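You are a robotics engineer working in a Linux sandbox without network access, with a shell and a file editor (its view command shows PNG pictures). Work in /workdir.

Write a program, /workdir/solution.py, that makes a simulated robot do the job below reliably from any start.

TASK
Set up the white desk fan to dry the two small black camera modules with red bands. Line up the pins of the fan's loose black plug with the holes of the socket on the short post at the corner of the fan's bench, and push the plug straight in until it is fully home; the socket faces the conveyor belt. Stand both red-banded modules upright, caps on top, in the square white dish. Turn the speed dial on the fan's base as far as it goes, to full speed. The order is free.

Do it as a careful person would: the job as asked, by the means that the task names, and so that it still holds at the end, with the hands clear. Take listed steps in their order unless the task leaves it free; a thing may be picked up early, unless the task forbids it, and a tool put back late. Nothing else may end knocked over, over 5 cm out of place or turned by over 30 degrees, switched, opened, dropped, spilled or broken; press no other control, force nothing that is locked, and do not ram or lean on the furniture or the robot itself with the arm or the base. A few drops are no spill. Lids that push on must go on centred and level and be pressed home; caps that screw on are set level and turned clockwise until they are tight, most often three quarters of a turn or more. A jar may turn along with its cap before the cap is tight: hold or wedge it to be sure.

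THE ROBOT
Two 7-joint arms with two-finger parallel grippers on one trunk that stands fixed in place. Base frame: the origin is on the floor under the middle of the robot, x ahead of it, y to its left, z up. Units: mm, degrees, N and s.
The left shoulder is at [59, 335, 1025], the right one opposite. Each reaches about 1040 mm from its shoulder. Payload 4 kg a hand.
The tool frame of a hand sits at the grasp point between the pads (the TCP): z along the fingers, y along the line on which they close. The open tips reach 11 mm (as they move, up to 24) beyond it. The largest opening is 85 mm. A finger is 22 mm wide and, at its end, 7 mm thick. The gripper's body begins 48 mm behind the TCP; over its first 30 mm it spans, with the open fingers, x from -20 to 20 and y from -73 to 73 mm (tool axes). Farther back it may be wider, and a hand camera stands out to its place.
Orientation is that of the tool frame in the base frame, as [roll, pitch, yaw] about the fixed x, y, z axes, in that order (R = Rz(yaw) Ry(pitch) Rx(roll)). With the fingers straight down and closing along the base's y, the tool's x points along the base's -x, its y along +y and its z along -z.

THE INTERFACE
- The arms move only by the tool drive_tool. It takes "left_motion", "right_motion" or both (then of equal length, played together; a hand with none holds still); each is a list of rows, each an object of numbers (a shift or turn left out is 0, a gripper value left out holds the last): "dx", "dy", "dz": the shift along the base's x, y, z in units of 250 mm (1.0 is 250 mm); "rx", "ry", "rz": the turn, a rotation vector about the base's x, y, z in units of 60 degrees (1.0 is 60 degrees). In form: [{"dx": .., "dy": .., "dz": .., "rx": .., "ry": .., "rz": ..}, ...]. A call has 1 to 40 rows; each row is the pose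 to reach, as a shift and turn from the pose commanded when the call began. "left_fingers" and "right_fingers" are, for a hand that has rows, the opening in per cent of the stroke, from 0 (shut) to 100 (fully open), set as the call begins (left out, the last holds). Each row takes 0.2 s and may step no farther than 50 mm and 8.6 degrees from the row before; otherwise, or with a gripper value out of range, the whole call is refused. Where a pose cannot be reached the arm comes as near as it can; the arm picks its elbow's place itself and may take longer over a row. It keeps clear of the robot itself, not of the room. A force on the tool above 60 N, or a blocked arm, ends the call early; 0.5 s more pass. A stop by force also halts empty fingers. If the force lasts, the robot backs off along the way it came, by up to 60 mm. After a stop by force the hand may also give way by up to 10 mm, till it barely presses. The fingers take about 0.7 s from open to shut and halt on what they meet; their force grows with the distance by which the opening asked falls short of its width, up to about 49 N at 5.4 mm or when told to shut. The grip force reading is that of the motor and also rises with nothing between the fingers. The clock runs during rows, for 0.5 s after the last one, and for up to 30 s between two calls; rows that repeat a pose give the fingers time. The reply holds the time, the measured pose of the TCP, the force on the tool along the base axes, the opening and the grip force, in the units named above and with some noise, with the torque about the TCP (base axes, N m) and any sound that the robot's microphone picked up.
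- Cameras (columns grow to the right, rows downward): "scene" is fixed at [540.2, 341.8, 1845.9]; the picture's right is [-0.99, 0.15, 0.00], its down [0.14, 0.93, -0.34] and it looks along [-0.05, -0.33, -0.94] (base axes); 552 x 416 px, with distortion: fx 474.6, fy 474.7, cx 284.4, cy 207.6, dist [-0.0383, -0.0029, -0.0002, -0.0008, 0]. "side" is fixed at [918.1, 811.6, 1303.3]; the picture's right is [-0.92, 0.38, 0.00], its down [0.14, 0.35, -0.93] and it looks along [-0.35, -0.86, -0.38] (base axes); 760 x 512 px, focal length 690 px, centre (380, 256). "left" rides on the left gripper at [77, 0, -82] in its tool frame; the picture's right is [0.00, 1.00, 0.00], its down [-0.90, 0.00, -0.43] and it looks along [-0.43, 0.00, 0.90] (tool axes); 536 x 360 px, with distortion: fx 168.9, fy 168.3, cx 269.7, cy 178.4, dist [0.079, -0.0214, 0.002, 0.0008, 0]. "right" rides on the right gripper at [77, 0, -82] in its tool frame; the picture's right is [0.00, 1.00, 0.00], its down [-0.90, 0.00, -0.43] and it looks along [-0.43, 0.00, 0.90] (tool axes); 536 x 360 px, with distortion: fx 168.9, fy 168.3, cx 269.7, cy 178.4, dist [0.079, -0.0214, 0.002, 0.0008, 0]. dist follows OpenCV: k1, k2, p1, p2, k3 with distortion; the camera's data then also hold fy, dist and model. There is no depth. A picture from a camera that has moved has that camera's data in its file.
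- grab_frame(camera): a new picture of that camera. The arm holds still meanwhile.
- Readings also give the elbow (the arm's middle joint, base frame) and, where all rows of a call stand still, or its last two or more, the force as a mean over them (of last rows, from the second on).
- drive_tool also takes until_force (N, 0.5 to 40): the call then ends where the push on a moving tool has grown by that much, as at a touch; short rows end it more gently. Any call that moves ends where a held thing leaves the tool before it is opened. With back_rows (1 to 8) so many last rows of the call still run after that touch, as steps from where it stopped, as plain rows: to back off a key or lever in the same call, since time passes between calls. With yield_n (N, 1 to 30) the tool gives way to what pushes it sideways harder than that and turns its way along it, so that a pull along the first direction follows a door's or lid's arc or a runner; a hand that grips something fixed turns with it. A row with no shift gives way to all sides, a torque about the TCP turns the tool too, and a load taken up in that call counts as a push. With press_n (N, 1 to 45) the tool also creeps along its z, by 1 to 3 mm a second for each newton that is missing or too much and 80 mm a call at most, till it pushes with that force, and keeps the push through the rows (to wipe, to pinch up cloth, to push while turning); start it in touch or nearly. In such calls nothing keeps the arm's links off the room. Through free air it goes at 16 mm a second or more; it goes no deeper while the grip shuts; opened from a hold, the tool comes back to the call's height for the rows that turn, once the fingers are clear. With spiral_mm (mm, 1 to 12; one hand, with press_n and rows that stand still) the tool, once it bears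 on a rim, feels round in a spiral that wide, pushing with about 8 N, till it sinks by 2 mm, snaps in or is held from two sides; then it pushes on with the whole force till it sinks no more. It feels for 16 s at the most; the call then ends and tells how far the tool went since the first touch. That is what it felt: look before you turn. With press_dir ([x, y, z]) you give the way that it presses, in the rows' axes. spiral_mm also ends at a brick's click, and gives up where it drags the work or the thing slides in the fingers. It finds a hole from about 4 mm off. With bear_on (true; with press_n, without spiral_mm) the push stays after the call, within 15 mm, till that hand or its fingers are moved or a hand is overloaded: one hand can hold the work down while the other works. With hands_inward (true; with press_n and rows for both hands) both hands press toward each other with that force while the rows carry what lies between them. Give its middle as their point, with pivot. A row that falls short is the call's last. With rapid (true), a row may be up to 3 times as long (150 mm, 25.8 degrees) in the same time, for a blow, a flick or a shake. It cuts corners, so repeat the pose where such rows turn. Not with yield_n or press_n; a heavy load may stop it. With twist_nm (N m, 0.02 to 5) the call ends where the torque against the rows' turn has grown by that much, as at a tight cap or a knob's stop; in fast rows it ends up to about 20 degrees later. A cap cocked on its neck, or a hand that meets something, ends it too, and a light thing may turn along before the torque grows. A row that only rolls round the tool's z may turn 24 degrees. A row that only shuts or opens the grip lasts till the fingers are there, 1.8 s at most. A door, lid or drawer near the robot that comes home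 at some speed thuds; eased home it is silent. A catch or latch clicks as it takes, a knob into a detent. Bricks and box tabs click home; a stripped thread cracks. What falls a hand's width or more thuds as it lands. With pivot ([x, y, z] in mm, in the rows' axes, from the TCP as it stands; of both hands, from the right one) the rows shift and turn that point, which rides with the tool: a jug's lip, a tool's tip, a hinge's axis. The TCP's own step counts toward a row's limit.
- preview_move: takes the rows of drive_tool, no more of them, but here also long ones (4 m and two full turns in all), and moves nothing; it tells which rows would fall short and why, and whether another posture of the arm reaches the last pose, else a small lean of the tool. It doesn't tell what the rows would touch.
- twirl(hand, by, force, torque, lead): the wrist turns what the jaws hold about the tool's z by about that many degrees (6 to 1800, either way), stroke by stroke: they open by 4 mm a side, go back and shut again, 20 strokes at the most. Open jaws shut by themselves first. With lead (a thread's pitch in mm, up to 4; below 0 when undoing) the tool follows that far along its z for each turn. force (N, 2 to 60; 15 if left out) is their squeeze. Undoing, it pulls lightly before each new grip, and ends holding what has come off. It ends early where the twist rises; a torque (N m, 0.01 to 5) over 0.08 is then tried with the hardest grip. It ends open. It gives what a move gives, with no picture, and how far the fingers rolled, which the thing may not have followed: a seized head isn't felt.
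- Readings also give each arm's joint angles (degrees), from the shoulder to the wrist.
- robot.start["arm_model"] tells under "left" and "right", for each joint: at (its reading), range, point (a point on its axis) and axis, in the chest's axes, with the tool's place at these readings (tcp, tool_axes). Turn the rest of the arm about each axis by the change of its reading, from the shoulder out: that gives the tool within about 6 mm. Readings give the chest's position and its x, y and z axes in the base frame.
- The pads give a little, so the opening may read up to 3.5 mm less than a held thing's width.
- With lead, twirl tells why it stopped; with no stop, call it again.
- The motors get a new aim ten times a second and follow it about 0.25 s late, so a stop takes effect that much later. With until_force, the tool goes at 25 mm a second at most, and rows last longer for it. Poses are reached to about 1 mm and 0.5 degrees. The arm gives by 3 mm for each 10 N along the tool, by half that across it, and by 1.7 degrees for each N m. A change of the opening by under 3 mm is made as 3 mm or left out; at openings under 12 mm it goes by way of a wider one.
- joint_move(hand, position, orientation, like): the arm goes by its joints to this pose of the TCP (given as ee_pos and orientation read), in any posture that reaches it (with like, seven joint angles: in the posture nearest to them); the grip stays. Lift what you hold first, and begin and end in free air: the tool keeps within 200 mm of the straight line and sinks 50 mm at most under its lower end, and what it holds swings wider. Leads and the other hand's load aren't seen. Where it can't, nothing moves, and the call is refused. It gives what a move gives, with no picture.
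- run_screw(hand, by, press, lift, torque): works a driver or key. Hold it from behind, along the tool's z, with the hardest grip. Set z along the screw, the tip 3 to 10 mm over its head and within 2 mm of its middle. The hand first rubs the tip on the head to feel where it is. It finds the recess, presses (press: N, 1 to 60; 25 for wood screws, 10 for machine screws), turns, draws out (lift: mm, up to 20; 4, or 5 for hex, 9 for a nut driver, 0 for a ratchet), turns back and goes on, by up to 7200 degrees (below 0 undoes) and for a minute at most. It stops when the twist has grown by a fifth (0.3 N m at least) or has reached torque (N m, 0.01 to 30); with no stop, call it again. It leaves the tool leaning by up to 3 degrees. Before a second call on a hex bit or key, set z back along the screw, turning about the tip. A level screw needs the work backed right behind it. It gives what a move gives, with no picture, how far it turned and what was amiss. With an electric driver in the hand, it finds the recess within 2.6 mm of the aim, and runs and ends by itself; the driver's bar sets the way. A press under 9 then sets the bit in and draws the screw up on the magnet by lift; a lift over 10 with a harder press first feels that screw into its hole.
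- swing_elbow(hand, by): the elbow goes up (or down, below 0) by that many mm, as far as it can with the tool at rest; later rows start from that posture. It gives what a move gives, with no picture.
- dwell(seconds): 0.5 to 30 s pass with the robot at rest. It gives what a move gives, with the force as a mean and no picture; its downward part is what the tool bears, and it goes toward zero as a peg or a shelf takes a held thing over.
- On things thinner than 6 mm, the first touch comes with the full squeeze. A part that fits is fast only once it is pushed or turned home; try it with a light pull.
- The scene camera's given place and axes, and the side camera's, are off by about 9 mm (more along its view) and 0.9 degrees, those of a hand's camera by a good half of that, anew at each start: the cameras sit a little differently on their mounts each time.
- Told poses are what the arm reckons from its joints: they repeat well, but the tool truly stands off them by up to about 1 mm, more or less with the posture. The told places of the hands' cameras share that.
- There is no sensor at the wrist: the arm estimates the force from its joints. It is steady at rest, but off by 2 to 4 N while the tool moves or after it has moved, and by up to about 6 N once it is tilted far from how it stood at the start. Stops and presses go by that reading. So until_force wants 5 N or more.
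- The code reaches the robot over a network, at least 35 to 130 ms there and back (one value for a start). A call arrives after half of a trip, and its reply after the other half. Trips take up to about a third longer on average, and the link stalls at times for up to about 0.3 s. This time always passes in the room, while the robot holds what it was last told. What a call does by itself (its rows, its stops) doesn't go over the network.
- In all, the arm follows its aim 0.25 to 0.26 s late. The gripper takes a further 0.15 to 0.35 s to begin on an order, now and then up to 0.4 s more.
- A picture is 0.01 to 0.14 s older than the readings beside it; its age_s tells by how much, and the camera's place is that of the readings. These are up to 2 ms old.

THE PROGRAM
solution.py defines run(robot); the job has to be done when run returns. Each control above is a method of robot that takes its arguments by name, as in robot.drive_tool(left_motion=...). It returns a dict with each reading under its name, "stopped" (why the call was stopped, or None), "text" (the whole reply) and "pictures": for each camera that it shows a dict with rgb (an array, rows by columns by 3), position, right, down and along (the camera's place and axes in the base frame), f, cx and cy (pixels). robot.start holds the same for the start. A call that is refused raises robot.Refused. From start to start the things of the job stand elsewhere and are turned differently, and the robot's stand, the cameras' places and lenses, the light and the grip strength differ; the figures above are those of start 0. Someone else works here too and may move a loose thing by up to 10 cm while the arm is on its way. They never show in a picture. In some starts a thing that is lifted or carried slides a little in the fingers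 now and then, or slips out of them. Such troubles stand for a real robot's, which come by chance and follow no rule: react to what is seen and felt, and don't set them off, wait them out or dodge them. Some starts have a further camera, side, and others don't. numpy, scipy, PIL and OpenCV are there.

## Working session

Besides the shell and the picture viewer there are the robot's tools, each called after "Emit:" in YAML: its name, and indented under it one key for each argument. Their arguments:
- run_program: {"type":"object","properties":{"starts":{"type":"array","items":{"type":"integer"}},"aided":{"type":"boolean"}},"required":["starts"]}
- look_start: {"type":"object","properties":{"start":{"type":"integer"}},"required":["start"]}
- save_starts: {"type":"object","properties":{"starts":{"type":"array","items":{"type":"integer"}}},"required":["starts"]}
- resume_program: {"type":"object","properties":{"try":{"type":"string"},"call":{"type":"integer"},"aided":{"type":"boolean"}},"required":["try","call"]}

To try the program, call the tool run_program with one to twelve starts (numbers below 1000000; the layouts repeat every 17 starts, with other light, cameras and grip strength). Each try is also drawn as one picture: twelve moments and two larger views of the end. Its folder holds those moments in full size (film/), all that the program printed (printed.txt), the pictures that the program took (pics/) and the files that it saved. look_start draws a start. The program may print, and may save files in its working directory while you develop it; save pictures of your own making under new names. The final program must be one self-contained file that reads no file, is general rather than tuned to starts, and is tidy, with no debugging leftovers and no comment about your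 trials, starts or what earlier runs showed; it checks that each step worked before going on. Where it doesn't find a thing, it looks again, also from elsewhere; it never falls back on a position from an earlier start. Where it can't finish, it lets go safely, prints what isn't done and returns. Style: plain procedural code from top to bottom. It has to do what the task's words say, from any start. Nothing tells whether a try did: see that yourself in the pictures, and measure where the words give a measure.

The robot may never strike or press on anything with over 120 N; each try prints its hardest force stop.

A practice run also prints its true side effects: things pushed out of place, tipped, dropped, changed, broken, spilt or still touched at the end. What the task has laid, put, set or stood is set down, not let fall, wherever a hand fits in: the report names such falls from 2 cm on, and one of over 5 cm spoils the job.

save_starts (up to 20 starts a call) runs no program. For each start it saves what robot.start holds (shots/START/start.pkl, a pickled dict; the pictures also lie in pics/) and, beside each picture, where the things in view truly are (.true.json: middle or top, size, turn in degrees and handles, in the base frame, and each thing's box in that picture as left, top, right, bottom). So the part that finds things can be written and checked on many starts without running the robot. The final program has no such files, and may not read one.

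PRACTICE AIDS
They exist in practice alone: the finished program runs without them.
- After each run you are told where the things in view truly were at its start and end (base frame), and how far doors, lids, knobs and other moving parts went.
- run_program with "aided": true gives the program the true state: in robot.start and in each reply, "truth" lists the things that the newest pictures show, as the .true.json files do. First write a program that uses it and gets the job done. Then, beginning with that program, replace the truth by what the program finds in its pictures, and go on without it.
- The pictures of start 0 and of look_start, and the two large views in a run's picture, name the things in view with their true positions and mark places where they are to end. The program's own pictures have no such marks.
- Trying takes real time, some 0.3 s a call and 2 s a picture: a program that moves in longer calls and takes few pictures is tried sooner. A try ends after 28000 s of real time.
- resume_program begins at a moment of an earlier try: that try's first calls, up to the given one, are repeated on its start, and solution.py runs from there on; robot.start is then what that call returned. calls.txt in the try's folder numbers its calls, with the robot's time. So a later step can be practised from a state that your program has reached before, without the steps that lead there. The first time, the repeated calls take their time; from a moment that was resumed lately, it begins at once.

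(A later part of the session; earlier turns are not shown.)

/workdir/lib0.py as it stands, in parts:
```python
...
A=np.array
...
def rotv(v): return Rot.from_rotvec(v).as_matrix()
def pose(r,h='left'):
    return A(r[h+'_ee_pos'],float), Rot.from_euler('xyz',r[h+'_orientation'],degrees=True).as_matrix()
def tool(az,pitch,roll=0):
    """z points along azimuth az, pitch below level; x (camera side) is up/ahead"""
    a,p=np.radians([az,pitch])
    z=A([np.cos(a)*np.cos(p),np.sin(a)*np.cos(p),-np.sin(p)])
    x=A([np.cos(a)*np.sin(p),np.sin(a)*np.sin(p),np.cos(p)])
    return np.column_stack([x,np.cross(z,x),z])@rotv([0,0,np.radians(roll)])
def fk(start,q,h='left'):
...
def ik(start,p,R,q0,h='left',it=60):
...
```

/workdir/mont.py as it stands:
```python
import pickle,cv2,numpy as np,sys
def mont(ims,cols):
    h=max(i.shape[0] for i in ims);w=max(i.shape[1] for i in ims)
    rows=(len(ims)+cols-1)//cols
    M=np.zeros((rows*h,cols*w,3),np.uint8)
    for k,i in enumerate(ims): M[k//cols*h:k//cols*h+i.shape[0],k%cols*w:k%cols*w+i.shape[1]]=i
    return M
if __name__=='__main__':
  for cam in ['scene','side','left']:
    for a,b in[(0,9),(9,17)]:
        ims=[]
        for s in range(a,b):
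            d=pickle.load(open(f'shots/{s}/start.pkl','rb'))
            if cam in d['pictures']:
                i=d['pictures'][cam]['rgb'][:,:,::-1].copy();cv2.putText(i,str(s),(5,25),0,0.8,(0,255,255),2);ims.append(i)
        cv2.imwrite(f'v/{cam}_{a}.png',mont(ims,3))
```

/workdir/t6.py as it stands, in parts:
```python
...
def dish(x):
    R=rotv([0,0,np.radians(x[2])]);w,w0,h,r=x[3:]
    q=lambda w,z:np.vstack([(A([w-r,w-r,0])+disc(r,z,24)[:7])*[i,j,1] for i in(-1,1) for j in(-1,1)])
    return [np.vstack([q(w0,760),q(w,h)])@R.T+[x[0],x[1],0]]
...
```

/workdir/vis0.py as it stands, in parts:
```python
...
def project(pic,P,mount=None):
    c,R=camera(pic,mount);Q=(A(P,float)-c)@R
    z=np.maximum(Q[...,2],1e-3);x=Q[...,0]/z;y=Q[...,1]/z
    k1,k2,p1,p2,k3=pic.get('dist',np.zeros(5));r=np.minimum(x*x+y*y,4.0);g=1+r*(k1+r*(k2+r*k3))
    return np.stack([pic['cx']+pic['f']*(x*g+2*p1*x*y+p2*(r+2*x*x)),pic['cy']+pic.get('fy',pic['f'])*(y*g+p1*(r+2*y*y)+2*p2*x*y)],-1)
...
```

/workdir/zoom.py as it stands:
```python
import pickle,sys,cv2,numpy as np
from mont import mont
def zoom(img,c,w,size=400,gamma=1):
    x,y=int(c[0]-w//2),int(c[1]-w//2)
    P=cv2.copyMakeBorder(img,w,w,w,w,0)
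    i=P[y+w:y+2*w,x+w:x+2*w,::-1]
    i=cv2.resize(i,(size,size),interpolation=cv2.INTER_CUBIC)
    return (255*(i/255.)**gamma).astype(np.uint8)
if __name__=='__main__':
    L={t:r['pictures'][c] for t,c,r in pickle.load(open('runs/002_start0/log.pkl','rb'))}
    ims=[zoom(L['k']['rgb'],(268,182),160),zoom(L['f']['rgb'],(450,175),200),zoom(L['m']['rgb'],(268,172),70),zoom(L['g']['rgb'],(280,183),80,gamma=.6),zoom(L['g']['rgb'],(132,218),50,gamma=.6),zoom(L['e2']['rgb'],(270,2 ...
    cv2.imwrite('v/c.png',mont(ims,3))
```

View /workdir/v/c.png

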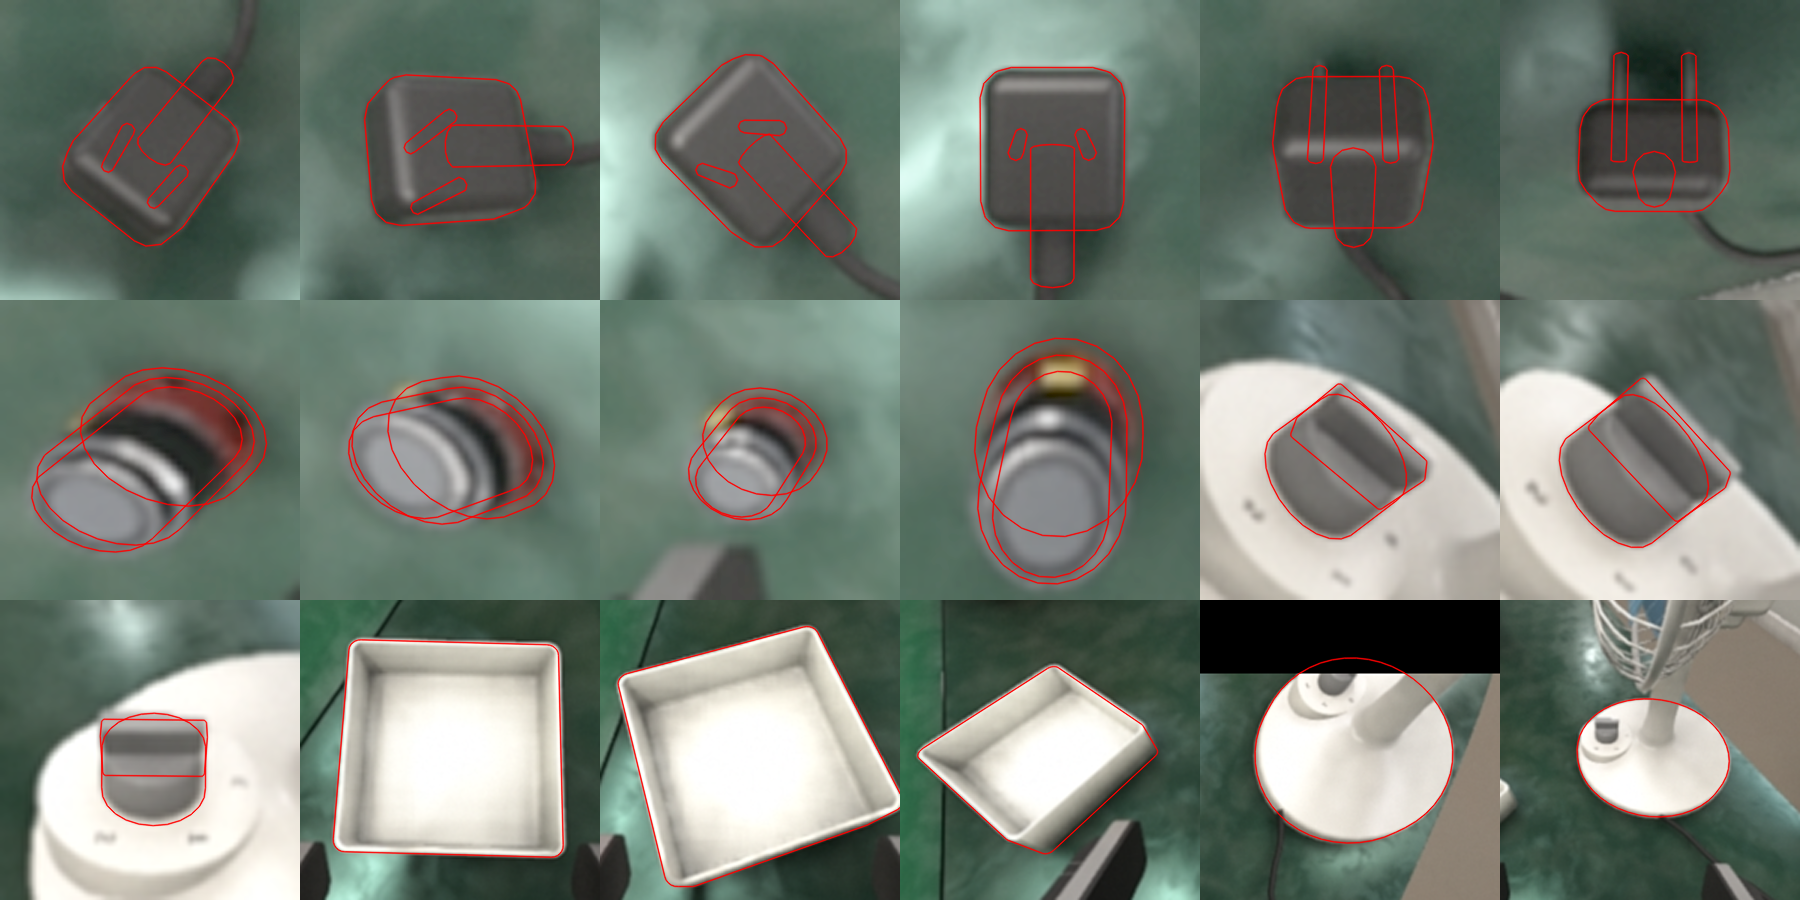

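```bash
cd /workdir; cat > t7.py <<'E'
from lib0 import *
np.set_printoptions(precision=0,suppress=True,linewidth=170)
st=pickle.load(open('shots/0/start.pkl','rb'))
LL=pickle.load(open('runs/004_start0/log.pkl','rb'))
rd=[r['rd'] for t,c,r in LL if c=='left']
for a,b in zip(rd[:-1],rd[1:]):
    p0,R0=pose(a);p1,R1=pose(b);q=A(a['left_joint angles'])
    w=Rot.from_matrix(R1@R0.T).as_rotvec()
    for k in np.linspace(0,1,20)[1:]:
        q,e=ik(st,p0+(p1-p0)*k,rotv(w*k)@R0,q)
    print(q,A(b['left_joint angles']),np.linalg.norm(fk(st,b['left_joint angles'])[0]-p1).round(1))
E
python3 t7.py
```

```text
[-29.  54. -37. 102. -26.  38. 116.] [-29.  53. -37. 102. -27.  38. 116.] 0.1
[-36.  70. -73. 138. -40. -51.  92.] [-35.  67. -70. 138. -37. -48.  87.] 0.6
[  4.  69. -72. 130. -66. -98.  38.] [  4.  70. -72. 130. -66. -99.  38.] 0.4
[ -12.   75.  -89.   89. -105.  -89.   96.] [ -12.   75.  -89.   89. -105.  -89.   96.] 0.6
[  -5.   82.  -90.   55. -118. -107.  119.] [  -5.   82.  -89.   55. -119. -107.  119.] 0.5
[ -8.  76. -83.  69. -78. -65. 129.] [ -8.  78. -87.  69. -76. -68. 129.] 0.7
[-22.  86. -90.  79. -74. -50. 150.] [-22.  86. -91.  79. -74. -50. 151.] 0.9
[ -31.  104. -102.   93.  -94.  -39.  153.] [ -31.  104. -103.   93.  -93.  -40.  153.] 0.7
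[ -20.  124. -122.   82.  -91.  -45.  173.] [ -19.  126. -126.   82.  -88.  -48.  175.] 0.2
[ -25.  124. -103.   96.  -52.  -24.  131.] [ -25.  126. -106.   96.  -54.  -26.  135.] 0.8
[-42. 101. -98. 138. -45. -89. 111.] [-43.  82. -81. 138. -42. -70.  92.] 0.5
[-42.  80. -82. 132. -46. -67.  96.] [-42.  80. -82. 132. -46. -67.  96.] 0.3
[-42.  84. -79. 133. -40. -68.  95.] [-42.  84. -79. 133. -40. -68.  95.] 0.9
[-41.  84. -79. 133. -40. -69.  94.] [-41.  84. -79. 133. -40. -69.  94.] 0.5
[-42.  82. -81. 132. -44. -67.  95.] [-42.  82. -81. 132. -44. -67.  95.] 0.6
[-45.  79. -83. 140. -45. -70.  92.] [-44.  79. -83. 140. -45. -70.  91.] 0.7
```

```bash
cd /workdir; ls; cat > geo0.py <<'E'
from lib0 import *
def tip(w): return np.interp(w,[0,25,35,51,70,85],[24.2,24.3,23.5,21,17,13])
def surf(x,y,z,s):
    g=[np.linspace(a,b,max(2,int(np.ceil(abs(b-a)/s))+1)) for a,b in(x,y,z)]
    P=np.stack(np.meshgrid(*g),-1).reshape(-1,3)
    return P[np.any([(P[:,i]==g[i][0])|(P[:,i]==g[i][-1]) for i in range(3)],0)]
def hand(w):
    t=tip(w);h=w/2;k=65+8*w/85
    F=[surf((-11,11),(h,h+7),(t-8,t),4),surf((-11,11),(h,h+14),(t-36,t-8),5),surf((-14,14),(h,h+16),(t-42,t-33),7)]
    for f in np.linspace(0,1,8):
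        z=t-40+f*(-65-t+40);x=14+6*f;F.append(surf((-x,x),(h*(1-f),h+31+f*(k-h-31)),(z,z),10))
    F.append(surf((-20,20),(0,k),(-78,-65),12))
    F=np.vstack(F);F=np.vstack([F,F*[1,-1,1]])
    a=np.arange(16)*np.pi/8
    body=np.vstack([np.c_[r*np.cos(a),r*np.sin(a),np.full(16,z)] for z,r in[(-88,34),(-100,38),(-125,38),(-150,39),(-180,39),(-210,39),(-240,44)]])
    cam=surf((-13,13),(-13,13),(-26,0),9)@rotv([0,-np.radians(25.5),0]).T+[77,0,-84]
    return {'finger':F,'body':body,'cam':cam,'stalk':surf((38,70),(-8,8),(-122,-105),10),'vis':surf((38,77),(-45,45),(-168,-130),15),'box':surf((-53,-30),(-17,17),(-118,-83),9)}
def fan_dist(Q):
    # Q in dial frame: f ahead, l left, z above floor
    f,l,z=Q.T
    r=np.hypot(l,z-1025);prof=np.interp(f,[-70,-62,-45,-30,-16,0,15,25],[60,105,126,135,135,125,102,45])
    cage=np.maximum(np.maximum(r-prof,f-25),-70-f)
    rb=np.hypot(f+63,l);base=np.maximum(rb-107,z-np.interp(rb,[25,60,100,107],[795,783,775,771]))
    neck=np.hypot(f+66,l)-22
    rd=np.hypot(f,l);boss=np.maximum(rd-35,z-796);knob=np.maximum(rd-16,z-812.5)
    return {'cage':cage,'base':base,'neck':neck,'boss':boss,'knob':knob,'bench':z-760}
if __name__=='__main__':
  for name,w,low,zt,cases in[('push',0,814,None,[(ph,p,r) for ph in(80,95) for p in(8,15,22) for r in(-45,-60,-90)]),('pinch',33,799,None,[(ph,p,r) for ph in(70,85,100) for p in(3,6,9) for r in(0,-15)])]:
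    H=hand(w)
    for ph,p,r in cases:
        R=tool(ph+180,p,r);tp=H['finger'][H['finger'][:,2]>10]@R.T
        o=-R[:,2]*(24 if w==0 else 17);o[2]=low-tp[:,2].min()
        d={(k,o2):v.min() for k,P in H.items() for o2,v in fan_dist(P@R.T+o).items() if o2 not in('knob','boss')}
        print(name,ph,p,r,[(k,round(float(v))) for k,v in sorted(d.items(),key=lambda kv:kv[1])[:3]])
E
python3 geo0.py
```

```text
crops.py
exp.py
lib0.py
mont.py
pics
runs
shots
solution.py
start0
summ.py
t1.py
t2.py
t3.py
t4.py
t5.py
t6.py
t7.py
v
vis0.py
vis1.py
vlog.py
zoom.py
push 80 8 -45 [(('finger', 'cage'), 14), (('finger', 'base'), 21), (('finger', 'bench'), 23)]
push 80 8 -60 [(('finger', 'base'), 13), (('finger', 'cage'), 16), (('finger', 'bench'), 17)]
push 80 8 -90 [(('finger', 'base'), 8), (('finger', 'bench'), 15), (('finger', 'cage'), 17)]
push 80 15 -45 [(('finger', 'cage'), 2), (('finger', 'base'), 27), (('finger', 'neck'), 29)]
push 80 15 -60 [(('finger', 'cage'), 3), (('finger', 'base'), 22), (('finger', 'bench'), 28)]
push 80 15 -90 [(('finger', 'cage'), 5), (('finger', 'base'), 15), (('finger', 'bench'), 26)]
push 80 22 -45 [(('finger', 'cage'), -9), (('finger', 'neck'), 29), (('finger', 'base'), 33)]
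push 80 22 -60 [(('finger', 'cage'), -9), (('finger', 'neck'), 29), (('finger', 'base'), 30)]
push 80 22 -90 [(('finger', 'cage'), -8), (('finger', 'base'), 26), (('finger', 'neck'), 33)]
push 95 8 -45 [(('finger', 'cage'), 14), (('finger', 'base'), 17), (('finger', 'bench'), 23)]
push 95 8 -60 [(('finger', 'cage'), 5), (('finger', 'base'), 10), (('finger', 'bench'), 17)]
push 95 8 -90 [(('finger', 'base'), 0), (('finger', 'cage'), 9), (('finger', 'bench'), 15)]
push 95 15 -45 [(('finger', 'cage'), 3), (('finger', 'neck'), 23), (('finger', 'base'), 25)]
push 95 15 -60 [(('finger', 'cage'), -7), (('finger', 'base'), 18), (('finger', 'neck'), 25)]
push 95 15 -90 [(('finger', 'cage'), -3), (('finger', 'base'), 13), (('finger', 'bench'), 26)]
push 95 22 -45 [(('finger', 'cage'), -8), (('vis', 'cage'), 11), (('body', 'cage'), 20)]
push 95 22 -60 [(('finger', 'cage'), -18), (('body', 'cage'), 20), (('finger', 'neck'), 23)]
push 95 22 -90 [(('finger', 'cage'), -14), (('body', 'cage'), 23), (('finger', 'base'), 25)]
pinch 70 3 0 [(('box', 'bench'), 3), (('finger', 'base'), 9), (('finger', 'neck'), 17)]
pinch 70 3 -15 [(('box', 'bench'), 7), (('finger', 'neck'), 16), (('box', 'base'), 20)]
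pinch 70 6 0 [(('box', 'bench'), 8), (('finger', 'base'), 9), (('finger', 'neck'), 17)]
pinch 70 6 -15 [(('box', 'bench'), 12), (('finger', 'neck'), 16), (('finger', 'base'), 21)]
pinch 70 9 0 [(('finger', 'base'), 9), (('box', 'bench'), 14), (('finger', 'neck'), 17)]
pinch 70 9 -15 [(('finger', 'neck'), 16), (('box', 'bench'), 18), (('finger', 'base'), 21)]
pinch 85 3 0 [(('box', 'bench'), 3), (('finger', 'base'), 7), (('box', 'base'), 10)]
pinch 85 3 -15 [(('box', 'base'), 6), (('box', 'bench'), 7), (('finger', 'neck'), 12)]
pinch 85 6 0 [(('finger', 'base'), 8), (('box', 'bench'), 8), (('box', 'base'), 12)]
pinch 85 6 -15 [(('box', 'base'), 10), (('finger', 'neck'), 12), (('box', 'bench'), 12)]
pinch 85 9 0 [(('finger', 'base'), 8), (('cam', 'cage'), 9), (('box', 'base'), 13)]
pinch 85 9 -15 [(('finger', 'neck'), 12), (('box', 'base'), 13), (('box', 'bench'), 18)]
pinch 100 3 0 [(('box', 'base'), -5), (('box', 'bench'), 3), (('finger', 'base'), 4)]
pinch 100 3 -15 [(('box', 'base'), -1), (('finger', 'neck'), 5), (('box', 'bench'), 7)]
pinch 100 6 0 [(('box', 'base'), -3), (('finger', 'neck'), 5), (('finger', 'base'), 6)]
pinch 100 6 -15 [(('box', 'base'), 4), (('finger', 'neck'), 5), (('cam', 'cage'), 11)]
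pinch 100 9 0 [(('cam', 'cage'), 0), (('box', 'base'), 3), (('finger', 'neck'), 4)]
pinch 100 9 -15 [(('finger', 'neck'), 5), (('cam', 'cage'), 5), (('box', 'base'), 9)]
```

```bash
cd /workdir; mkdir -p src; cat > src/a_head.py <<'E'
"""Stand two red-banded modules in the dish, plug the desk fan in, and turn it to full speed.

The left arm does the work and its hand camera does the looking. Lengths are in mm, angles in degrees.
"""
import itertools

import cv2
import numpy as np
from scipy.ndimage import map_coordinates
from scipy.optimize import least_squares
from scipy.spatial.transform import Rotation

UP = np.array([0.0, 0.0, 1.0])
STROKE = 85.0
WRIST_TO_TCP = 309.5
WRIST_REACH = 730.0

BENCH_HEIGHT = 760.0
HOLE_HEIGHT = 85.0
PIN_SPACING = 19.0
PIN_LENGTH = 19.0
PLUG_HALF = np.array([18.0, 20.0, 12.0])
MODULE_RADIUS = 12.5
MODULE_HEIGHT = 22.0
DISH_OUTER, DISH_INNER, DISH_HEIGHT, DISH_FLOOR = 63.5, 58.5, 40.0, 3.0
BASE_RADIUS = 105.5
DIAL_OFFSET = 65.5
KNOB_RADIUS, KNOB_FOOT, KNOB_TOP, BLADE_TOP = 15.5, 36.0, 52.5, 62.0
DIAL_TRAVEL = 120.0

state = {}
world = {}


class Trouble(Exception):
    """A step did not work out."""


# ---------------------------------------------------------------- geometry

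def unit(vector):
    return np.asarray(vector, float) / np.linalg.norm(vector)


def turn(degrees):
    """Rotation matrix of a rotation vector."""
    return cv2.Rodrigues(np.radians(np.asarray(degrees, float)))[0]


def turn_between(before, after):
    return Rotation.from_matrix(after @ before.T).as_rotvec(degrees=True)


def heading(azimuth):
    return np.array([np.cos(np.radians(azimuth)), np.sin(np.radians(azimuth)), 0.0])


def azimuth_of(vector):
    return np.degrees(np.arctan2(vector[1], vector[0]))


def wrap(angle, period=360.0):
    return (angle + period / 2) % period - period / 2


def on_bench(place, height=0.0):
    return np.array([place[0], place[1], world["bench"] + height])


def tool_axes(azimuth, pitch, roll=0.0):
    """The fingers point along the azimuth, down by the pitch; without roll the camera is on top."""
    ahead = heading(azimuth)
    cos, sin = np.cos(np.radians(pitch)), np.sin(np.radians(pitch))
    x, z = ahead * sin + UP * cos, ahead * cos - UP * sin
    return np.column_stack([x, np.cross(z, x), z]) @ turn([0, 0, roll])


def circle(radius, height, count=20):
    angles = np.arange(count) * 2 * np.pi / count
    return np.column_stack([radius * np.cos(angles), radius * np.sin(angles), np.full(count, float(height))])


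def box_skin(x, y, z, spacing):
    """Points on the faces of a box given by its three ranges."""
    ticks = [np.linspace(a, b, int(np.ceil(abs(b - a) / spacing)) + 1) for a, b in (x, y, z)]
    points = np.stack(np.meshgrid(*ticks), -1).reshape(-1, 3)
    return points[np.any([np.isin(points[:, i], ticks[i][[0, -1]]) for i in range(3)], axis=0)]


def between(start, goal, step, angle_step):
    """Poses along the straight way from one pose to another, without the first."""
    shift, spin = goal[0] - start[0], turn_between(start[1], goal[1])
    count = int(max(1, np.ceil(np.linalg.norm(shift) / step), np.ceil(np.linalg.norm(spin) / angle_step)))
    return [(start[0] + shift * k / count, turn(spin * k / count) @ start[1]) for k in range(1, count + 1)]


def shifted(pose, shift):
    return pose[0] + shift, pose[1]


def backed(pose, distance):
    return pose[0] - distance * pose[1][:, 2], pose[1]


E
cat > src/b_arm.py <<'E'
# ---------------------------------------------------------------- the arm's joints

def arm_frames(joints):
    """The tool's pose, and a point on each joint and its axis."""
    model = state["model"]
    rotation, shift = state["chest_axes"], state["chest"]
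    points, axes = np.zeros((7, 3)), np.zeros((7, 3))
    for i in range(7):
        points[i], axes[i] = rotation @ model["point"][i] + shift, rotation @ model["axis"][i]
        rotation = rotation @ turn(model["axis"][i] * (joints[i] - model["at"][i]))
        shift = points[i] - rotation @ model["point"][i]
    return (rotation @ model["tcp"] + shift, rotation @ model["tool_axes"].T), points, axes


def solve_joints(pose, joints, elbow=None):
    """The least change of the joints that reaches the pose, with the elbow near a point if one is given."""
    for _ in range(40):
        (position, axes), points, joint_axes = arm_frames(joints)
        error = np.r_[pose[0] - position, 5 * turn_between(axes, pose[1])]
        if np.linalg.norm(error) < 0.4:
            return joints
        jacobian = np.vstack([np.radians(np.cross(joint_axes, position - points).T), 5 * joint_axes.T])
        inverse = jacobian.T @ np.linalg.inv(jacobian @ jacobian.T + 0.005 * np.eye(6))
        change = inverse @ error
        if elbow is not None:
            swing = np.linalg.svd(jacobian)[2][-1]
            elbow_way = np.radians(np.cross(joint_axes[:3], points[3] - points[:3]).T) @ swing[:3]
            change += swing * (elbow_way @ (elbow - points[3])) / (elbow_way @ elbow_way + 0.05)
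        joints = joints + change * min(1.0, 25 / np.abs(change).max())
    return None


def joint_room(joints):
    limits = state["model"]["range"]
    room = np.minimum(joints - limits[:, 0], limits[:, 1] - joints)
    return room.min()


def within_reach(pose):
    return 290 < np.linalg.norm(backed(pose, WRIST_TO_TCP)[0] - state["shoulder"]) < WRIST_REACH


def postures(pose, swings=(20, 45, -5, 70)):
    """Joint angles that reach the pose, with the elbow swung outward from the top by each angle."""
    if not within_reach(pose):
        return
    line = backed(pose, WRIST_TO_TCP)[0] - state["shoulder"]
    along, top = unit(line), unit(UP - UP @ unit(line) * unit(line))
    for swing in swings:
        elbow = state["shoulder"] + line * 0.6 + 400 * turn(-swing * along) @ top
        seed = np.array([-azimuth_of(line) - swing / 2, 45, -swing, 80, 0, 45, 0])
        joints = solve_joints(pose, seed, elbow)
        if joints is None:
            continue
        for flip in (joints, solve_joints(pose, joints * [1, 1, 1, 1, 1, -1, 1] + [0, 0, 0, 0, 180, 0, 180])):
            if flip is not None and joint_room(wrap(flip)) > 4:
                yield wrap(flip)


# ---------------------------------------------------------------- clearance

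def tip_reach(opening):
    """How far the fingertips stand out beyond the TCP."""
    return np.interp(opening, [25, 35, 51, 70, 85], [24.2, 23.5, 21, 17, 13])


def hand_points(opening):
    """Points on the gripper, its camera and the wrist, in the tool frame."""
    if opening not in state["hands"]:
        tip, inner, elbow = tip_reach(opening), opening / 2, 64 + 9 * opening / STROKE
        finger = [box_skin((-11, 11), (inner, inner + 7), (tip - 8, tip), 4),
                  box_skin((-11, 11), (inner, inner + 14), (tip - 36, tip - 8), 6),
                  box_skin((-14, 14), (inner, inner + 16), (tip - 36, tip - 36), 7),
                  box_skin((-20, 20), (0, elbow - 8), (-80, -80), 14)]
        for part in np.linspace(0, 1, 7):
            half, depth = 14 + 6 * part, (tip - 42) * (1 - part) - 68 * part
            outer = (inner + 31) * (1 - part) + elbow * part
            finger.append(box_skin((-half, half), (inner * (1 - part), outer), (depth, depth), 11))
        finger = np.vstack(finger)
        camera = box_skin((-13, 13), (-13, 13), (-26, 0), 9) @ turn([0, -25.5, 0]).T + [77, 0, -84]
        mounts = [box_skin((38, 70), (-8, 8), (-122, -105), 17), box_skin((38, 77), (-45, 45), (-168, -130), 20),
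                  box_skin((-53, -30), (-17, 17), (-118, -83), 12)]
        wrist = [circle(39, depth, 16) for depth in range(-95, -240, -24)]
        state["hands"][opening] = np.vstack([finger, finger * [1, -1, 1], camera] + mounts + wrist)
    return state["hands"][opening]


def block(centre, axes, half):
    return np.asarray(centre, float), axes, np.asarray(half, float)


def drum(centre, axes, radius, half_length):
    return np.asarray(centre, float), axes, np.array([radius, half_length])


def distance_to(solid, points):
    centre, axes, half = solid
    local = np.abs((points - centre) @ axes)
    if len(half) == 2:
        local = np.stack([np.hypot(local[..., 0], local[..., 1]), local[..., 2]], -1)
    excess = local - half
    return np.linalg.norm(np.maximum(excess, 0), axis=-1) + np.minimum(excess.max(-1), 0)


def fan_solids():
    foot = on_bench(world["fan"])
    if "dial" not in world:
        return [drum(foot + 200 * UP, np.eye(3), 160, 200)]
    ahead = heading(world["fan_azimuth"])
    axis = np.column_stack([np.cross(UP, ahead), UP, ahead])
    hub = on_bench(world["dial"], 265)
    rings = [(-180, -70, 60), (-70, -55, 112), (-55, -40, 128), (-40, -10, 135), (-10, 0, 129), (0, 8, 122),
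             (8, 16, 110), (16, 27, 90)]
    steps = [(BASE_RADIUS + 1, 13), (100, 17), (80, 22), (60, 27), (24, 200)]
    return ([drum(hub + ahead * (back + front) / 2, axis, radius, (front - back) / 2) for back, front, radius in rings]
            + [drum(foot, np.eye(3), radius, height) for radius, height in steps]
            + [drum(on_bench(world["dial"]), np.eye(3), 35, KNOB_FOOT)])


def dish_solids(dish):
    solids = [block(on_bench(dish), turn(dish[2] * UP), [DISH_OUTER, DISH_OUTER, DISH_FLOOR])]
    for side in dish[2] + np.array([0, 90, 180, 270]):
        middle = on_bench(dish) + heading(side) * (DISH_OUTER + DISH_INNER) / 2
        solids.append(block(middle, turn(side * UP), [(DISH_OUTER - DISH_INNER) / 2, DISH_OUTER, DISH_HEIGHT]))
    return solids


def obstacles(skip=(), floor=0.0):
    """The solids of all that has been found so far, and the bench, raised by the given floor."""
    solids = [block(on_bench([0, 0], floor - 500), np.eye(3), [3000, 3000, 500])]
    if "fan" in world:
        solids += fan_solids()
    if "socket" in world and "socket" not in skip:
        holes, axes = world["socket"]
        solids += [block(holes + axes @ [0, -15, -24], axes, [48, 70, 14]), block(holes - 6 * axes[:, 2], axes, [42, 42, 6])]
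    if "dial" in world and "dial" not in skip:
        solids.append(drum(on_bench(world["dial"]), np.eye(3), KNOB_RADIUS, BLADE_TOP))
    if "dish" in world and "dish" not in skip:
        solids += dish_solids(world["dish"])
    if "plug" in world and "plug" not in skip:
        middle, axes = world["plug"]
        solids += [block(middle, axes, PLUG_HALF), block(middle + axes @ [0, -28, 0], axes, [5, 12, 5])]
    for middle, axes in world.get("modules", []):
        if not any(middle is skipped for skipped in skip):
            solids.append(drum(middle, axes, MODULE_RADIUS + 1, MODULE_HEIGHT / 2))
    return solids


def gap(points, solids, radii=0.0):
    """The least distance between the points and the solids, counted up to 60."""
    least = 60.0
    middle = points.mean(0)
    extent = np.linalg.norm(points - middle, axis=1).max() + np.max(radii)
    for solid in solids:
        if distance_to(solid, middle) < extent + least:
            least = min(least, (distance_to(solid, points) - radii).min())
    return least


def hand_gap(pose, opening, solids):
    return gap(hand_points(opening) @ pose[1].T + pose[0], solids)


def links_gap(joints, solids):
    _, points, axes = arm_frames(joints)
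    balls = np.vstack([np.linspace(points[1], points[3], 8), np.linspace(points[3], points[5], 8)[:-1],
                       np.linspace(points[5], points[6], 5)[:2], points[5] + np.outer([-24, 24], axes[5])])
    return gap(balls, solids, np.r_[np.full(8, 70), np.linspace(65, 50, 7), np.full(4, 46)])


def follow(joints, poses, solids, least_gap=10):
    """The joint angles at the end of straight moves through the poses; None where the arm would not get through."""
    start = arm_frames(joints)[0]
    for goal in poses:
        for pose in between(start, goal, 30, 10):
            joints = solve_joints(pose, joints)
            if joints is None or joint_room(joints) < 3 or links_gap(joints, solids) < least_gap:
                return None
        start = goal
    return joints


def way_gap(poses, opening, solids):
    return min(hand_gap(pose, opening, solids) for start, goal in zip(poses, poses[1:])
               for pose in [start] + between(start, goal, 12, 8))


def posture_for(poses, solids, least_gap=10):
    """A posture at the first pose from which the arm gets through the others, near the present one."""
    now = joint_angles()
    choices = sorted(postures(poses[0]), key=lambda joints: np.abs(joints - now).max() + 2 * abs(joints[2] + 25)
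                     - 3 * min(joint_room(joints), 25))
    for joints in choices:
        if links_gap(joints, solids) >= least_gap and follow(joints, poses[1:], solids, least_gap) is not None:
            return joints
    return None


# ---------------------------------------------------------------- moving

def tool_pose(hand="left"):
    reading = state["reading"]
    return (np.array(reading[hand + "_ee_pos"], float),
            Rotation.from_euler("xyz", reading[hand + "_orientation"], degrees=True).as_matrix())


def joint_angles():
    return np.array(state["reading"]["left_joint angles"], float)


def opening_now():
    return state["reading"]["left_width"]


def force_now():
    return np.array(state["reading"]["left_wrist_force"], float)


def command(control, **arguments):
    state["reading"] = getattr(state["robot"], control)(**arguments)
    return state["reading"]


def drive(poses, opening=None, step=25.0, rest=0, hand="left", **options):
    """Go straight through the poses and rest for some rows. Gives the reason of a stop, or None."""
    way, start = [], tool_pose(hand)
    for goal in poses:
        way += between(start, goal, step, 6.0)
        start = goal
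    way += [start] * rest
    if opening is not None:
        options[hand + "_fingers"] = float(np.clip(100 * opening / STROKE, 0, 100))
    for first in range(0, len(way), 40):
        position, axes = tool_pose(hand)
        rows = [dict(zip(("dx", "dy", "dz", "rx", "ry", "rz"),
                         np.r_[(pose[0] - position) / 250, turn_between(axes, pose[1]) / 60].tolist()))
                for pose in way[first:first + 40]]
        if command("drive_tool", **{hand + "_motion": rows}, **options)["stopped"]:
            return state["reading"]["stopped"]
    return None


def set_fingers(opening):
    row = dict.fromkeys(("dx", "dy", "dz", "rx", "ry", "rz"), 0.0)
    command("drive_tool", left_motion=[row] * 5, left_fingers=float(np.clip(100 * opening / STROKE, 0, 100)))


def sweep_gap(start, goal, solids):
    """The clearance of hand and links while the joints go evenly from one posture to another."""
    count = int(np.abs(goal - start).max() / 4) + 2
    return min(min(hand_gap(arm_frames(joints)[0], STROKE, solids), links_gap(joints, solids))
               for joints in np.linspace(start, goal, count))


def move_joints(goal):
    """Go evenly by the joints, in pieces short enough to keep the tool near a straight line."""
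    start = joint_angles()
    pieces = int(np.abs((goal - start) * [1.5, 1.5, 1.2, 1.2, 1, 1, 0.4]).max() / 70) + 1
    for joints in np.linspace(start, goal, pieces + 1)[1:]:
        position, axes = arm_frames(joints)[0]
        angles = Rotation.from_matrix(axes).as_euler("xyz", degrees=True)
        reply = command("joint_move", hand="left", position=position.tolist(), orientation=angles.tolist(),
                        like=joints.tolist())
        if reply["stopped"]:
            raise Trouble("the arm was stopped on its way: " + reply["stopped"])


def travel(goal):
    """Take the empty hand to a posture, directly or by way of higher ones, whichever keeps clear."""
    solids, start = obstacles(floor=state["floor"]), joint_angles()
    needed = min(25, sweep_gap(start, start, solids) - 2, sweep_gap(goal, goal, solids) - 2)

    def raised(joints, height):
        pose = arm_frames(joints)[0]
        inward = unit((state["shoulder"] - pose[0]) * [1, 1, 0] + [0, 200, 0])
        return solve_joints(shifted(pose, height * (UP + 0.5 * inward)), joints)

    for height in (0, 60, 130, 220, 320):
        route = [start, raised(start, height), raised(goal, height), goal] if height else [start, goal]
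        if all(joints is not None and joint_room(joints) > 1 for joints in route[1:]) and all(
                sweep_gap(a, b, solids) >= needed for a, b in zip(route, route[1:])):
            for joints in route[1:]:
                move_joints(joints)
            return
    raise Trouble("no clear way for the arm")


E
cat > src/x_exp.py <<'E'
import pickle,time
LOG=[]
def begin(robot):
    start = robot.start
    state.update(robot=robot, reading=start, hands={}, floor=0.0, chest=np.array(start["chest position"], float),
                 chest_axes=np.array(start["chest axes"], float).T,
                 model={key: np.array(value, float) for key, value in start["arm_model"]["left"].items()})
    state["shoulder"] = arm_frames(joint_angles())[1][1]
    world["bench"]=760.
def brief(tag=''):
    r=state['reading'];h='left'
    extra=[l for l in r['text'].split('\n') if not l.startswith(('time','left_','right_','chest','left joints','right joints','stopped in'))]
    print(tag,r['time'],r[h+'_ee_pos'],'F',r[h+'_wrist_force'],'M',r[h+'_moment'],'w',r[h+'_width'],r[h+'_gripper_force'],'q',[int(round(x)) for x in r[h+'_joint angles']],(r['stopped'] or '')[:110],*extra)
def snap(tag,cam='left'):
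    r=state['robot'].grab_frame(camera=cam); r['rd']=state['reading']; LOG.append((tag,cam,r)); pickle.dump(LOG,open('log.pkl','wb')); return r
def truth(r,name):
    T=r['truth'];T=T if isinstance(T,list) else T['things']
    return [t for t in T if t['name']==name]
def world0():
    n=heading(45);world.update(fan=np.array([643,-120.]),dial=np.array([704.8,-98.]),fan_azimuth=20.,socket=(np.array([396,41.7,845.]),np.column_stack([np.cross(UP,n),UP,n])),dish=np.array([857,65,74.]),
      plug=(np.array([519.3,121.6,788.6]),Rotation.from_euler('ZXY',[-83,23.8,0],degrees=True).as_matrix()),modules=[(np.array([672,177,771.]),np.eye(3)),(np.array([580,226,771.]),np.eye(3))])
E
cat src/a_head.py src/b_arm.py src/x_exp.py > solution.py; cat >> solution.py <<'E'
def run(robot):
    begin(robot);world0()
    drive([(np.array([260,-380,1200.]),tool_pose('right')[1])],hand='right',step=45)
    # plug
    alpha=25
    m,P=world['plug']
    G=np.diag([1,-1,-1.])@turn([0,0,-90])
    G=np.column_stack([[0,1,0],[1,0,0],[0,0,-1.]])
    G=turn([-alpha,0,0])@G
    tipc=np.array([0,-3,-12+2+11*np.sin(np.radians(alpha))])
    o=tipc-G[:,2]*23.4
    grasp=(m+P@o,P@G)
    h,Sx=world['socket']
    home=(h+Sx@(o+[0,0,12]),Sx@G)
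    pre=shifted(home,Sx[:,2]*(19+12))
    lift=shifted(grasp,50*UP)
    az0=azimuth_of(grasp[1][:,0])%360;az0+=360*(az0<120)
    mid=[(lift[0]+(shifted(pre,Sx[:,2]*40+UP*15)[0]-lift[0])*k,turn((225-az0)*k*UP)@lift[1]) for k in(.33,.66,1)]
    way=[backed(grasp,50),grasp,lift]+mid+[pre,home]
    sol=obstacles(skip=('plug',))
    q=posture_for(way,sol);print(q,way_gap(way,50,sol))
    travel(q);brief('above');print(np.round(joint_angles()-q,1))
    drive([grasp],opening=52,step=10,rest=2);brief('at');snap('g0')
    set_fingers(0);brief('shut');snap('g1');snap('g1s','side')
    drive([lift],step=10);brief('lift')
    for k,p in enumerate(mid): drive([p]);brief('mid');snap('c%d'%k,'side')
    drive([pre],step=10,rest=3);brief('pre');snap('i0');r=snap('i0s','scene');print(truth(r,'desk fan plug'))
    drive([shifted(home,Sx[:,2]*21)],step=5,rest=3);brief('pre');snap('i1')
    for d in(18,15,12,9,6,3,1,-1,-3,-5,-8):
        s=drive([shifted(home,Sx[:,2]*d)],step=3,rest=3);brief('in %d'%d)
        if s or force_now()@Sx[:,2]>45:break
    snap('i2');r=snap('i2s','scene');print(truth(r,'desk fan plug'))
    drive([home],rest=2);brief()
    set_fingers(55);drive([backed(tool_pose(),50)]);brief('out');snap('i3')
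    drive([(home[0]+Sx[:,2]*70+UP*70,tool_axes(225,70))]);snap('i4');snap('i4s','side')
E
```

```text
(no output)
```

Emit:
run_program:
  starts: [0]
  aided: true

```text
start 0: the program ran to its end; ended at 58 s after 40 calls; force stops 1, the hardest at 60 N; side effects: none; picture: runs/005_start0/film.png
truly, at the start (base frame, mm): desk fan plug middle [523.0, 122.0, 780.0], turned -83.0 degrees; socket middle [387.0, 34.0, 845.0], turned 135.0 degrees; red-banded reject module middle [672.0, 177.0, 770.0], turned 135.0 degrees; weighing dish top [857.0, 65.0, 763.0], turned 74.0 degrees; red-banded reject module middle [580.0, 226.0, 770.0], turned 135.0 degrees; desk fan speed dial middle [705.0, -98.0, 807.0], turned to 0.0 degrees (shut 0.0, open 120.0); desk fan vanes middle [678.0, -108.0, 1025.0], turned to -0.0 degrees (shut 0.0, open 180.0); round cap middle [580.0, 226.0, 777.0], turned 135.0 degrees; desk fan middle [639.0, -122.0, 959.0], turned 110.0 degrees; desk fan cord middle [507.0, 46.0, 774.0]; round cap middle [672.0, 177.0, 777.0], turned 135.0 degrees
truly, at the end (base frame, mm): desk fan plug middle [397.0, 44.0, 845.0], turned 135.0 degrees; socket middle [387.0, 34.0, 845.0], turned 135.0 degrees; red-banded reject module middle [672.0, 177.0, 770.0], turned 135.0 degrees; weighing dish top [857.0, 65.0, 763.0], turned 74.0 degrees; red-banded reject module middle [580.0, 226.0, 770.0], turned 135.0 degrees; desk fan speed dial middle [705.0, -98.0, 807.0], turned to 0.0 degrees (shut 0.0, open 120.0); desk fan cord middle [484.0, 13.0, 786.0]; round cap middle [580.0, 226.0, 777.0], turned 135.0 degrees; round cap middle [672.0, 177.0, 777.0], turned 135.0 degrees; desk fan middle [639.0, -122.0, 959.0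], turned 110.0 degrees; desk fan vanes middle [678.0, -108.0, 1025.0], turned to 0.0 degrees (shut 0.0, open 180.0); weighing dish middle [857.0, 65.0, 780.0], turned 74.0 degrees
truly, parts that move: desk fan speed dial turns from 0 (shut) to 120 (open) degrees: 0 at the start, 0 to 0 on the way, 0 at the end; desk fan vanes turns from 0 (shut) to 180 (open) degrees: -0 at the start, -0 to -0 on the way, 0 at the end
 [4.3, -3.3, -1.5] M [-0.1, 0.17, 0.15] w 35.9 48.7 q [-3, 45, -51, 94, 40, 61, 26] 
mid 27.4 [464.2, 112.1, 866.7] F [3.6, -2.5, -3.5] M [0.03, 0.41, -0.03] w 36.3 48.7 q [-7, 48, -62, 98, 49, 65, 64] 
pre 31.1 [438.3, 84.2, 851.3] F [2.5, 0.8, -1.9] M [-0.03, 0.12, 0.21] w 35.9 47.9 q [-25, 89, -78, 76, 20, 81, 98] 
[{'name': 'desk fan plug', 'centre': [420.0, 66.0, 843.0], 'size': [36.0, 40.0, 43.0], 'yaw': 135.0, 'tilt': 88, 'foot_top_z': [822.0, 864.0]}]
pre 33.1 [431.0, 76.0, 853.0] F [3.5, 1.1, -2.9] M [-0.03, 0.23, 0.23] w 35.9 47.8 q [-25, 89, -78, 77, 20, 80, 98] 
in 18 34.8 [428.7, 74.8, 851.6] F [3.7, 1.2, -2.3] M [-0.01, 0.28, 0.19] w 35.9 48.0 q [-25, 89, -78, 78, 20, 79, 98] 
in 15 36.3 [428.7, 74.7, 851.8] F [7.2, 5.6, -1.7] M [0.01, 0.28, 0.11] w 35.9 48.6 q [-25, 89, -78, 78, 20, 79, 98] 
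in 12 38.1 [425.1, 70.6, 853.8] F [7.1, 7.1, 2.6] M [-0.14, 0.24, 0.31] w 35.9 48.3 q [-25, 89, -78, 78, 19, 78, 98] 
in 9 39.7 [421.7, 67.7, 853.7] F [7.0, 9.4, 7.2] M [-0.25, 0.28, 0.13] w 35.9 48.6 q [-25, 89, -78, 79, 19, 77, 97] 
in 6 41.3 [420.5, 66.3, 853.6] F [7.7, 9.3, 8.4] M [-0.25, 0.41, 0.06] w 35.9 48.5 q [-25, 89, -78, 79, 19, 77, 97] 
in 3 42.9 [420.4, 66.3, 853.5] F [10.7, 15.4, 12.2] M [-0.38, 0.53, 0.0] w 35.9 48.2 q [-25, 89, -78, 79, 19, 77, 97] 
in 1 44.7 [419.1, 64.9, 853.5] F [14.0, 21.3, 15.5] M [-0.66, 0.58, 0.06] w 35.9 48.1 q [-25, 88, -78, 80, 19, 76, 97] 
in -1 46.5 [418.7, 64.2, 852.8] F [17.8, 27.6, 17.4] M [-0.53, 0.56, -0.09] w 35.9 48.6 q [-25, 88, -78, 80, 20, 76, 97] 
in -3 48.3 [415.0, 61.1, 852.6] F [21.5, 31.9, 19.2] M [-0.28, 0.54, 0.01] w 35.9 48.3 q [-24, 88, -77, 81, 20, 75, 96]  heard: snap
in -5 49.9 [415.0, 61.0, 852.7] F [24.4, 37.1, 21.6] M [-0.09, 0.44, -0.21] w 35.9 48.3 q [-24, 88, -77, 81, 20, 75, 96] 
in -8 51.3 [414.9, 60.9, 852.8] F [3.0, 4.2, -1.8] M [-0.08, 0.18, 0.2] w 35.9 48.0 q [-24, 88, -77, 81, 20, 75, 97] stopped in row 5 (left hand): the force on the tool passed its limit at 60 N (the readings are from after the  stops so far: 1, the hardest at 60 N
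[{'name': 'desk fan plug', 'centre': [397.0, 43.0, 845.0], 'size': [36.0, 40.0, 43.0], 'yaw': 135.0, 'tilt': 90, 'foot_top_z': [825.0, 865.0]}]
 52.7 [415.0, 61.0, 852.5] F [-0.4, 3.0, -1.0] M [0.19, -0.29, 0.62] w 35.9 48.2 q [-24, 88, -77, 81, 19, 75, 97]  stops so far: 1, the hardest at 60 N
out 55.7 [447.4, 93.0, 873.5] F [-0.6, 1.1, -0.4] M [0.04, 0.12, 0.23] w 54.8 0.1 q [-25, 87, -78, 73, 18, 84, 99]  stops so far: 1, the hardest at 60 N
```

```bash
cd /workdir; head -9 runs/005_start0/printed.txt | cut -c1-170; cat > t8.py <<'E'
from vis0 import *
from zoom import zoom
from mont import mont
LL=pickle.load(open('runs/005_start0/log.pkl','rb'))
L={t:r['pictures'][c] for t,c,r in LL}
ims=[zoom(L[t]['rgb'],(270,195),130,380,0.7) for t in('g1','i0','i1','i2')]
ims+=[zoom(L[t]['rgb'],project(L[t],[405,50,845]),130,380,0.7) for t in('i3','i4')]
ims+=[zoom(L[t]['rgb'],(450,340),260,380,0.8) for t in('c1','i4s')]
cv2.imwrite('v/c.png',mont(ims,4))
E
python3 t8.py
```

```text
[  6.63836424  41.93425926 -28.98345283  88.2567294   21.95773132
  56.59281562 -48.87201202] 4.033528097163449
above 14.0 [519.9, 121.3, 856.0] F [0.8, 0.2, -0.4] M [0.15, 0.15, 0.02] w 85.1 0.1 q [8, 41, -26, 88, 20, 56, -47] 
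[ 1.6 -0.5  2.6 -0.1 -2.1 -0.4  1.7]
at 16.1 [519.3, 121.7, 806.2] F [0.7, -0.6, -1.7] M [0.21, 0.18, 0.0] w 52.5 0.1 q [9, 45, -24, 91, 22, 49, -48] 
shut 18.4 [519.5, 121.7, 805.9] F [1.0, -1.4, -1.6] M [0.34, 0.21, 0.07] w 35.9 47.7 q [9, 45, -24, 91, 22, 49, -48] 
lift 20.2 [519.1, 122.0, 856.1] F [1.4, 0.2, -3.0] M [0.0, 0.21, -0.13] w 35.9 48.1 q [8, 41, -27, 89, 20, 56, -48] 
mid 22.4 [502.3, 117.3, 859.4] F [3.7, -2.9, -2.7] M [-0.04, 0.07, 0.1] w 35.9 48.4 q [3, 43, -39, 91, 30, 58, -11] 
mid 24.7 [484.8, 114.4, 863.1] F [4.3, -3.3, -1.5] M [-0.1, 0.17, 0.15] w 35.9 48.7 q [-3, 45, -51, 94, 40, 61, 26] 
```

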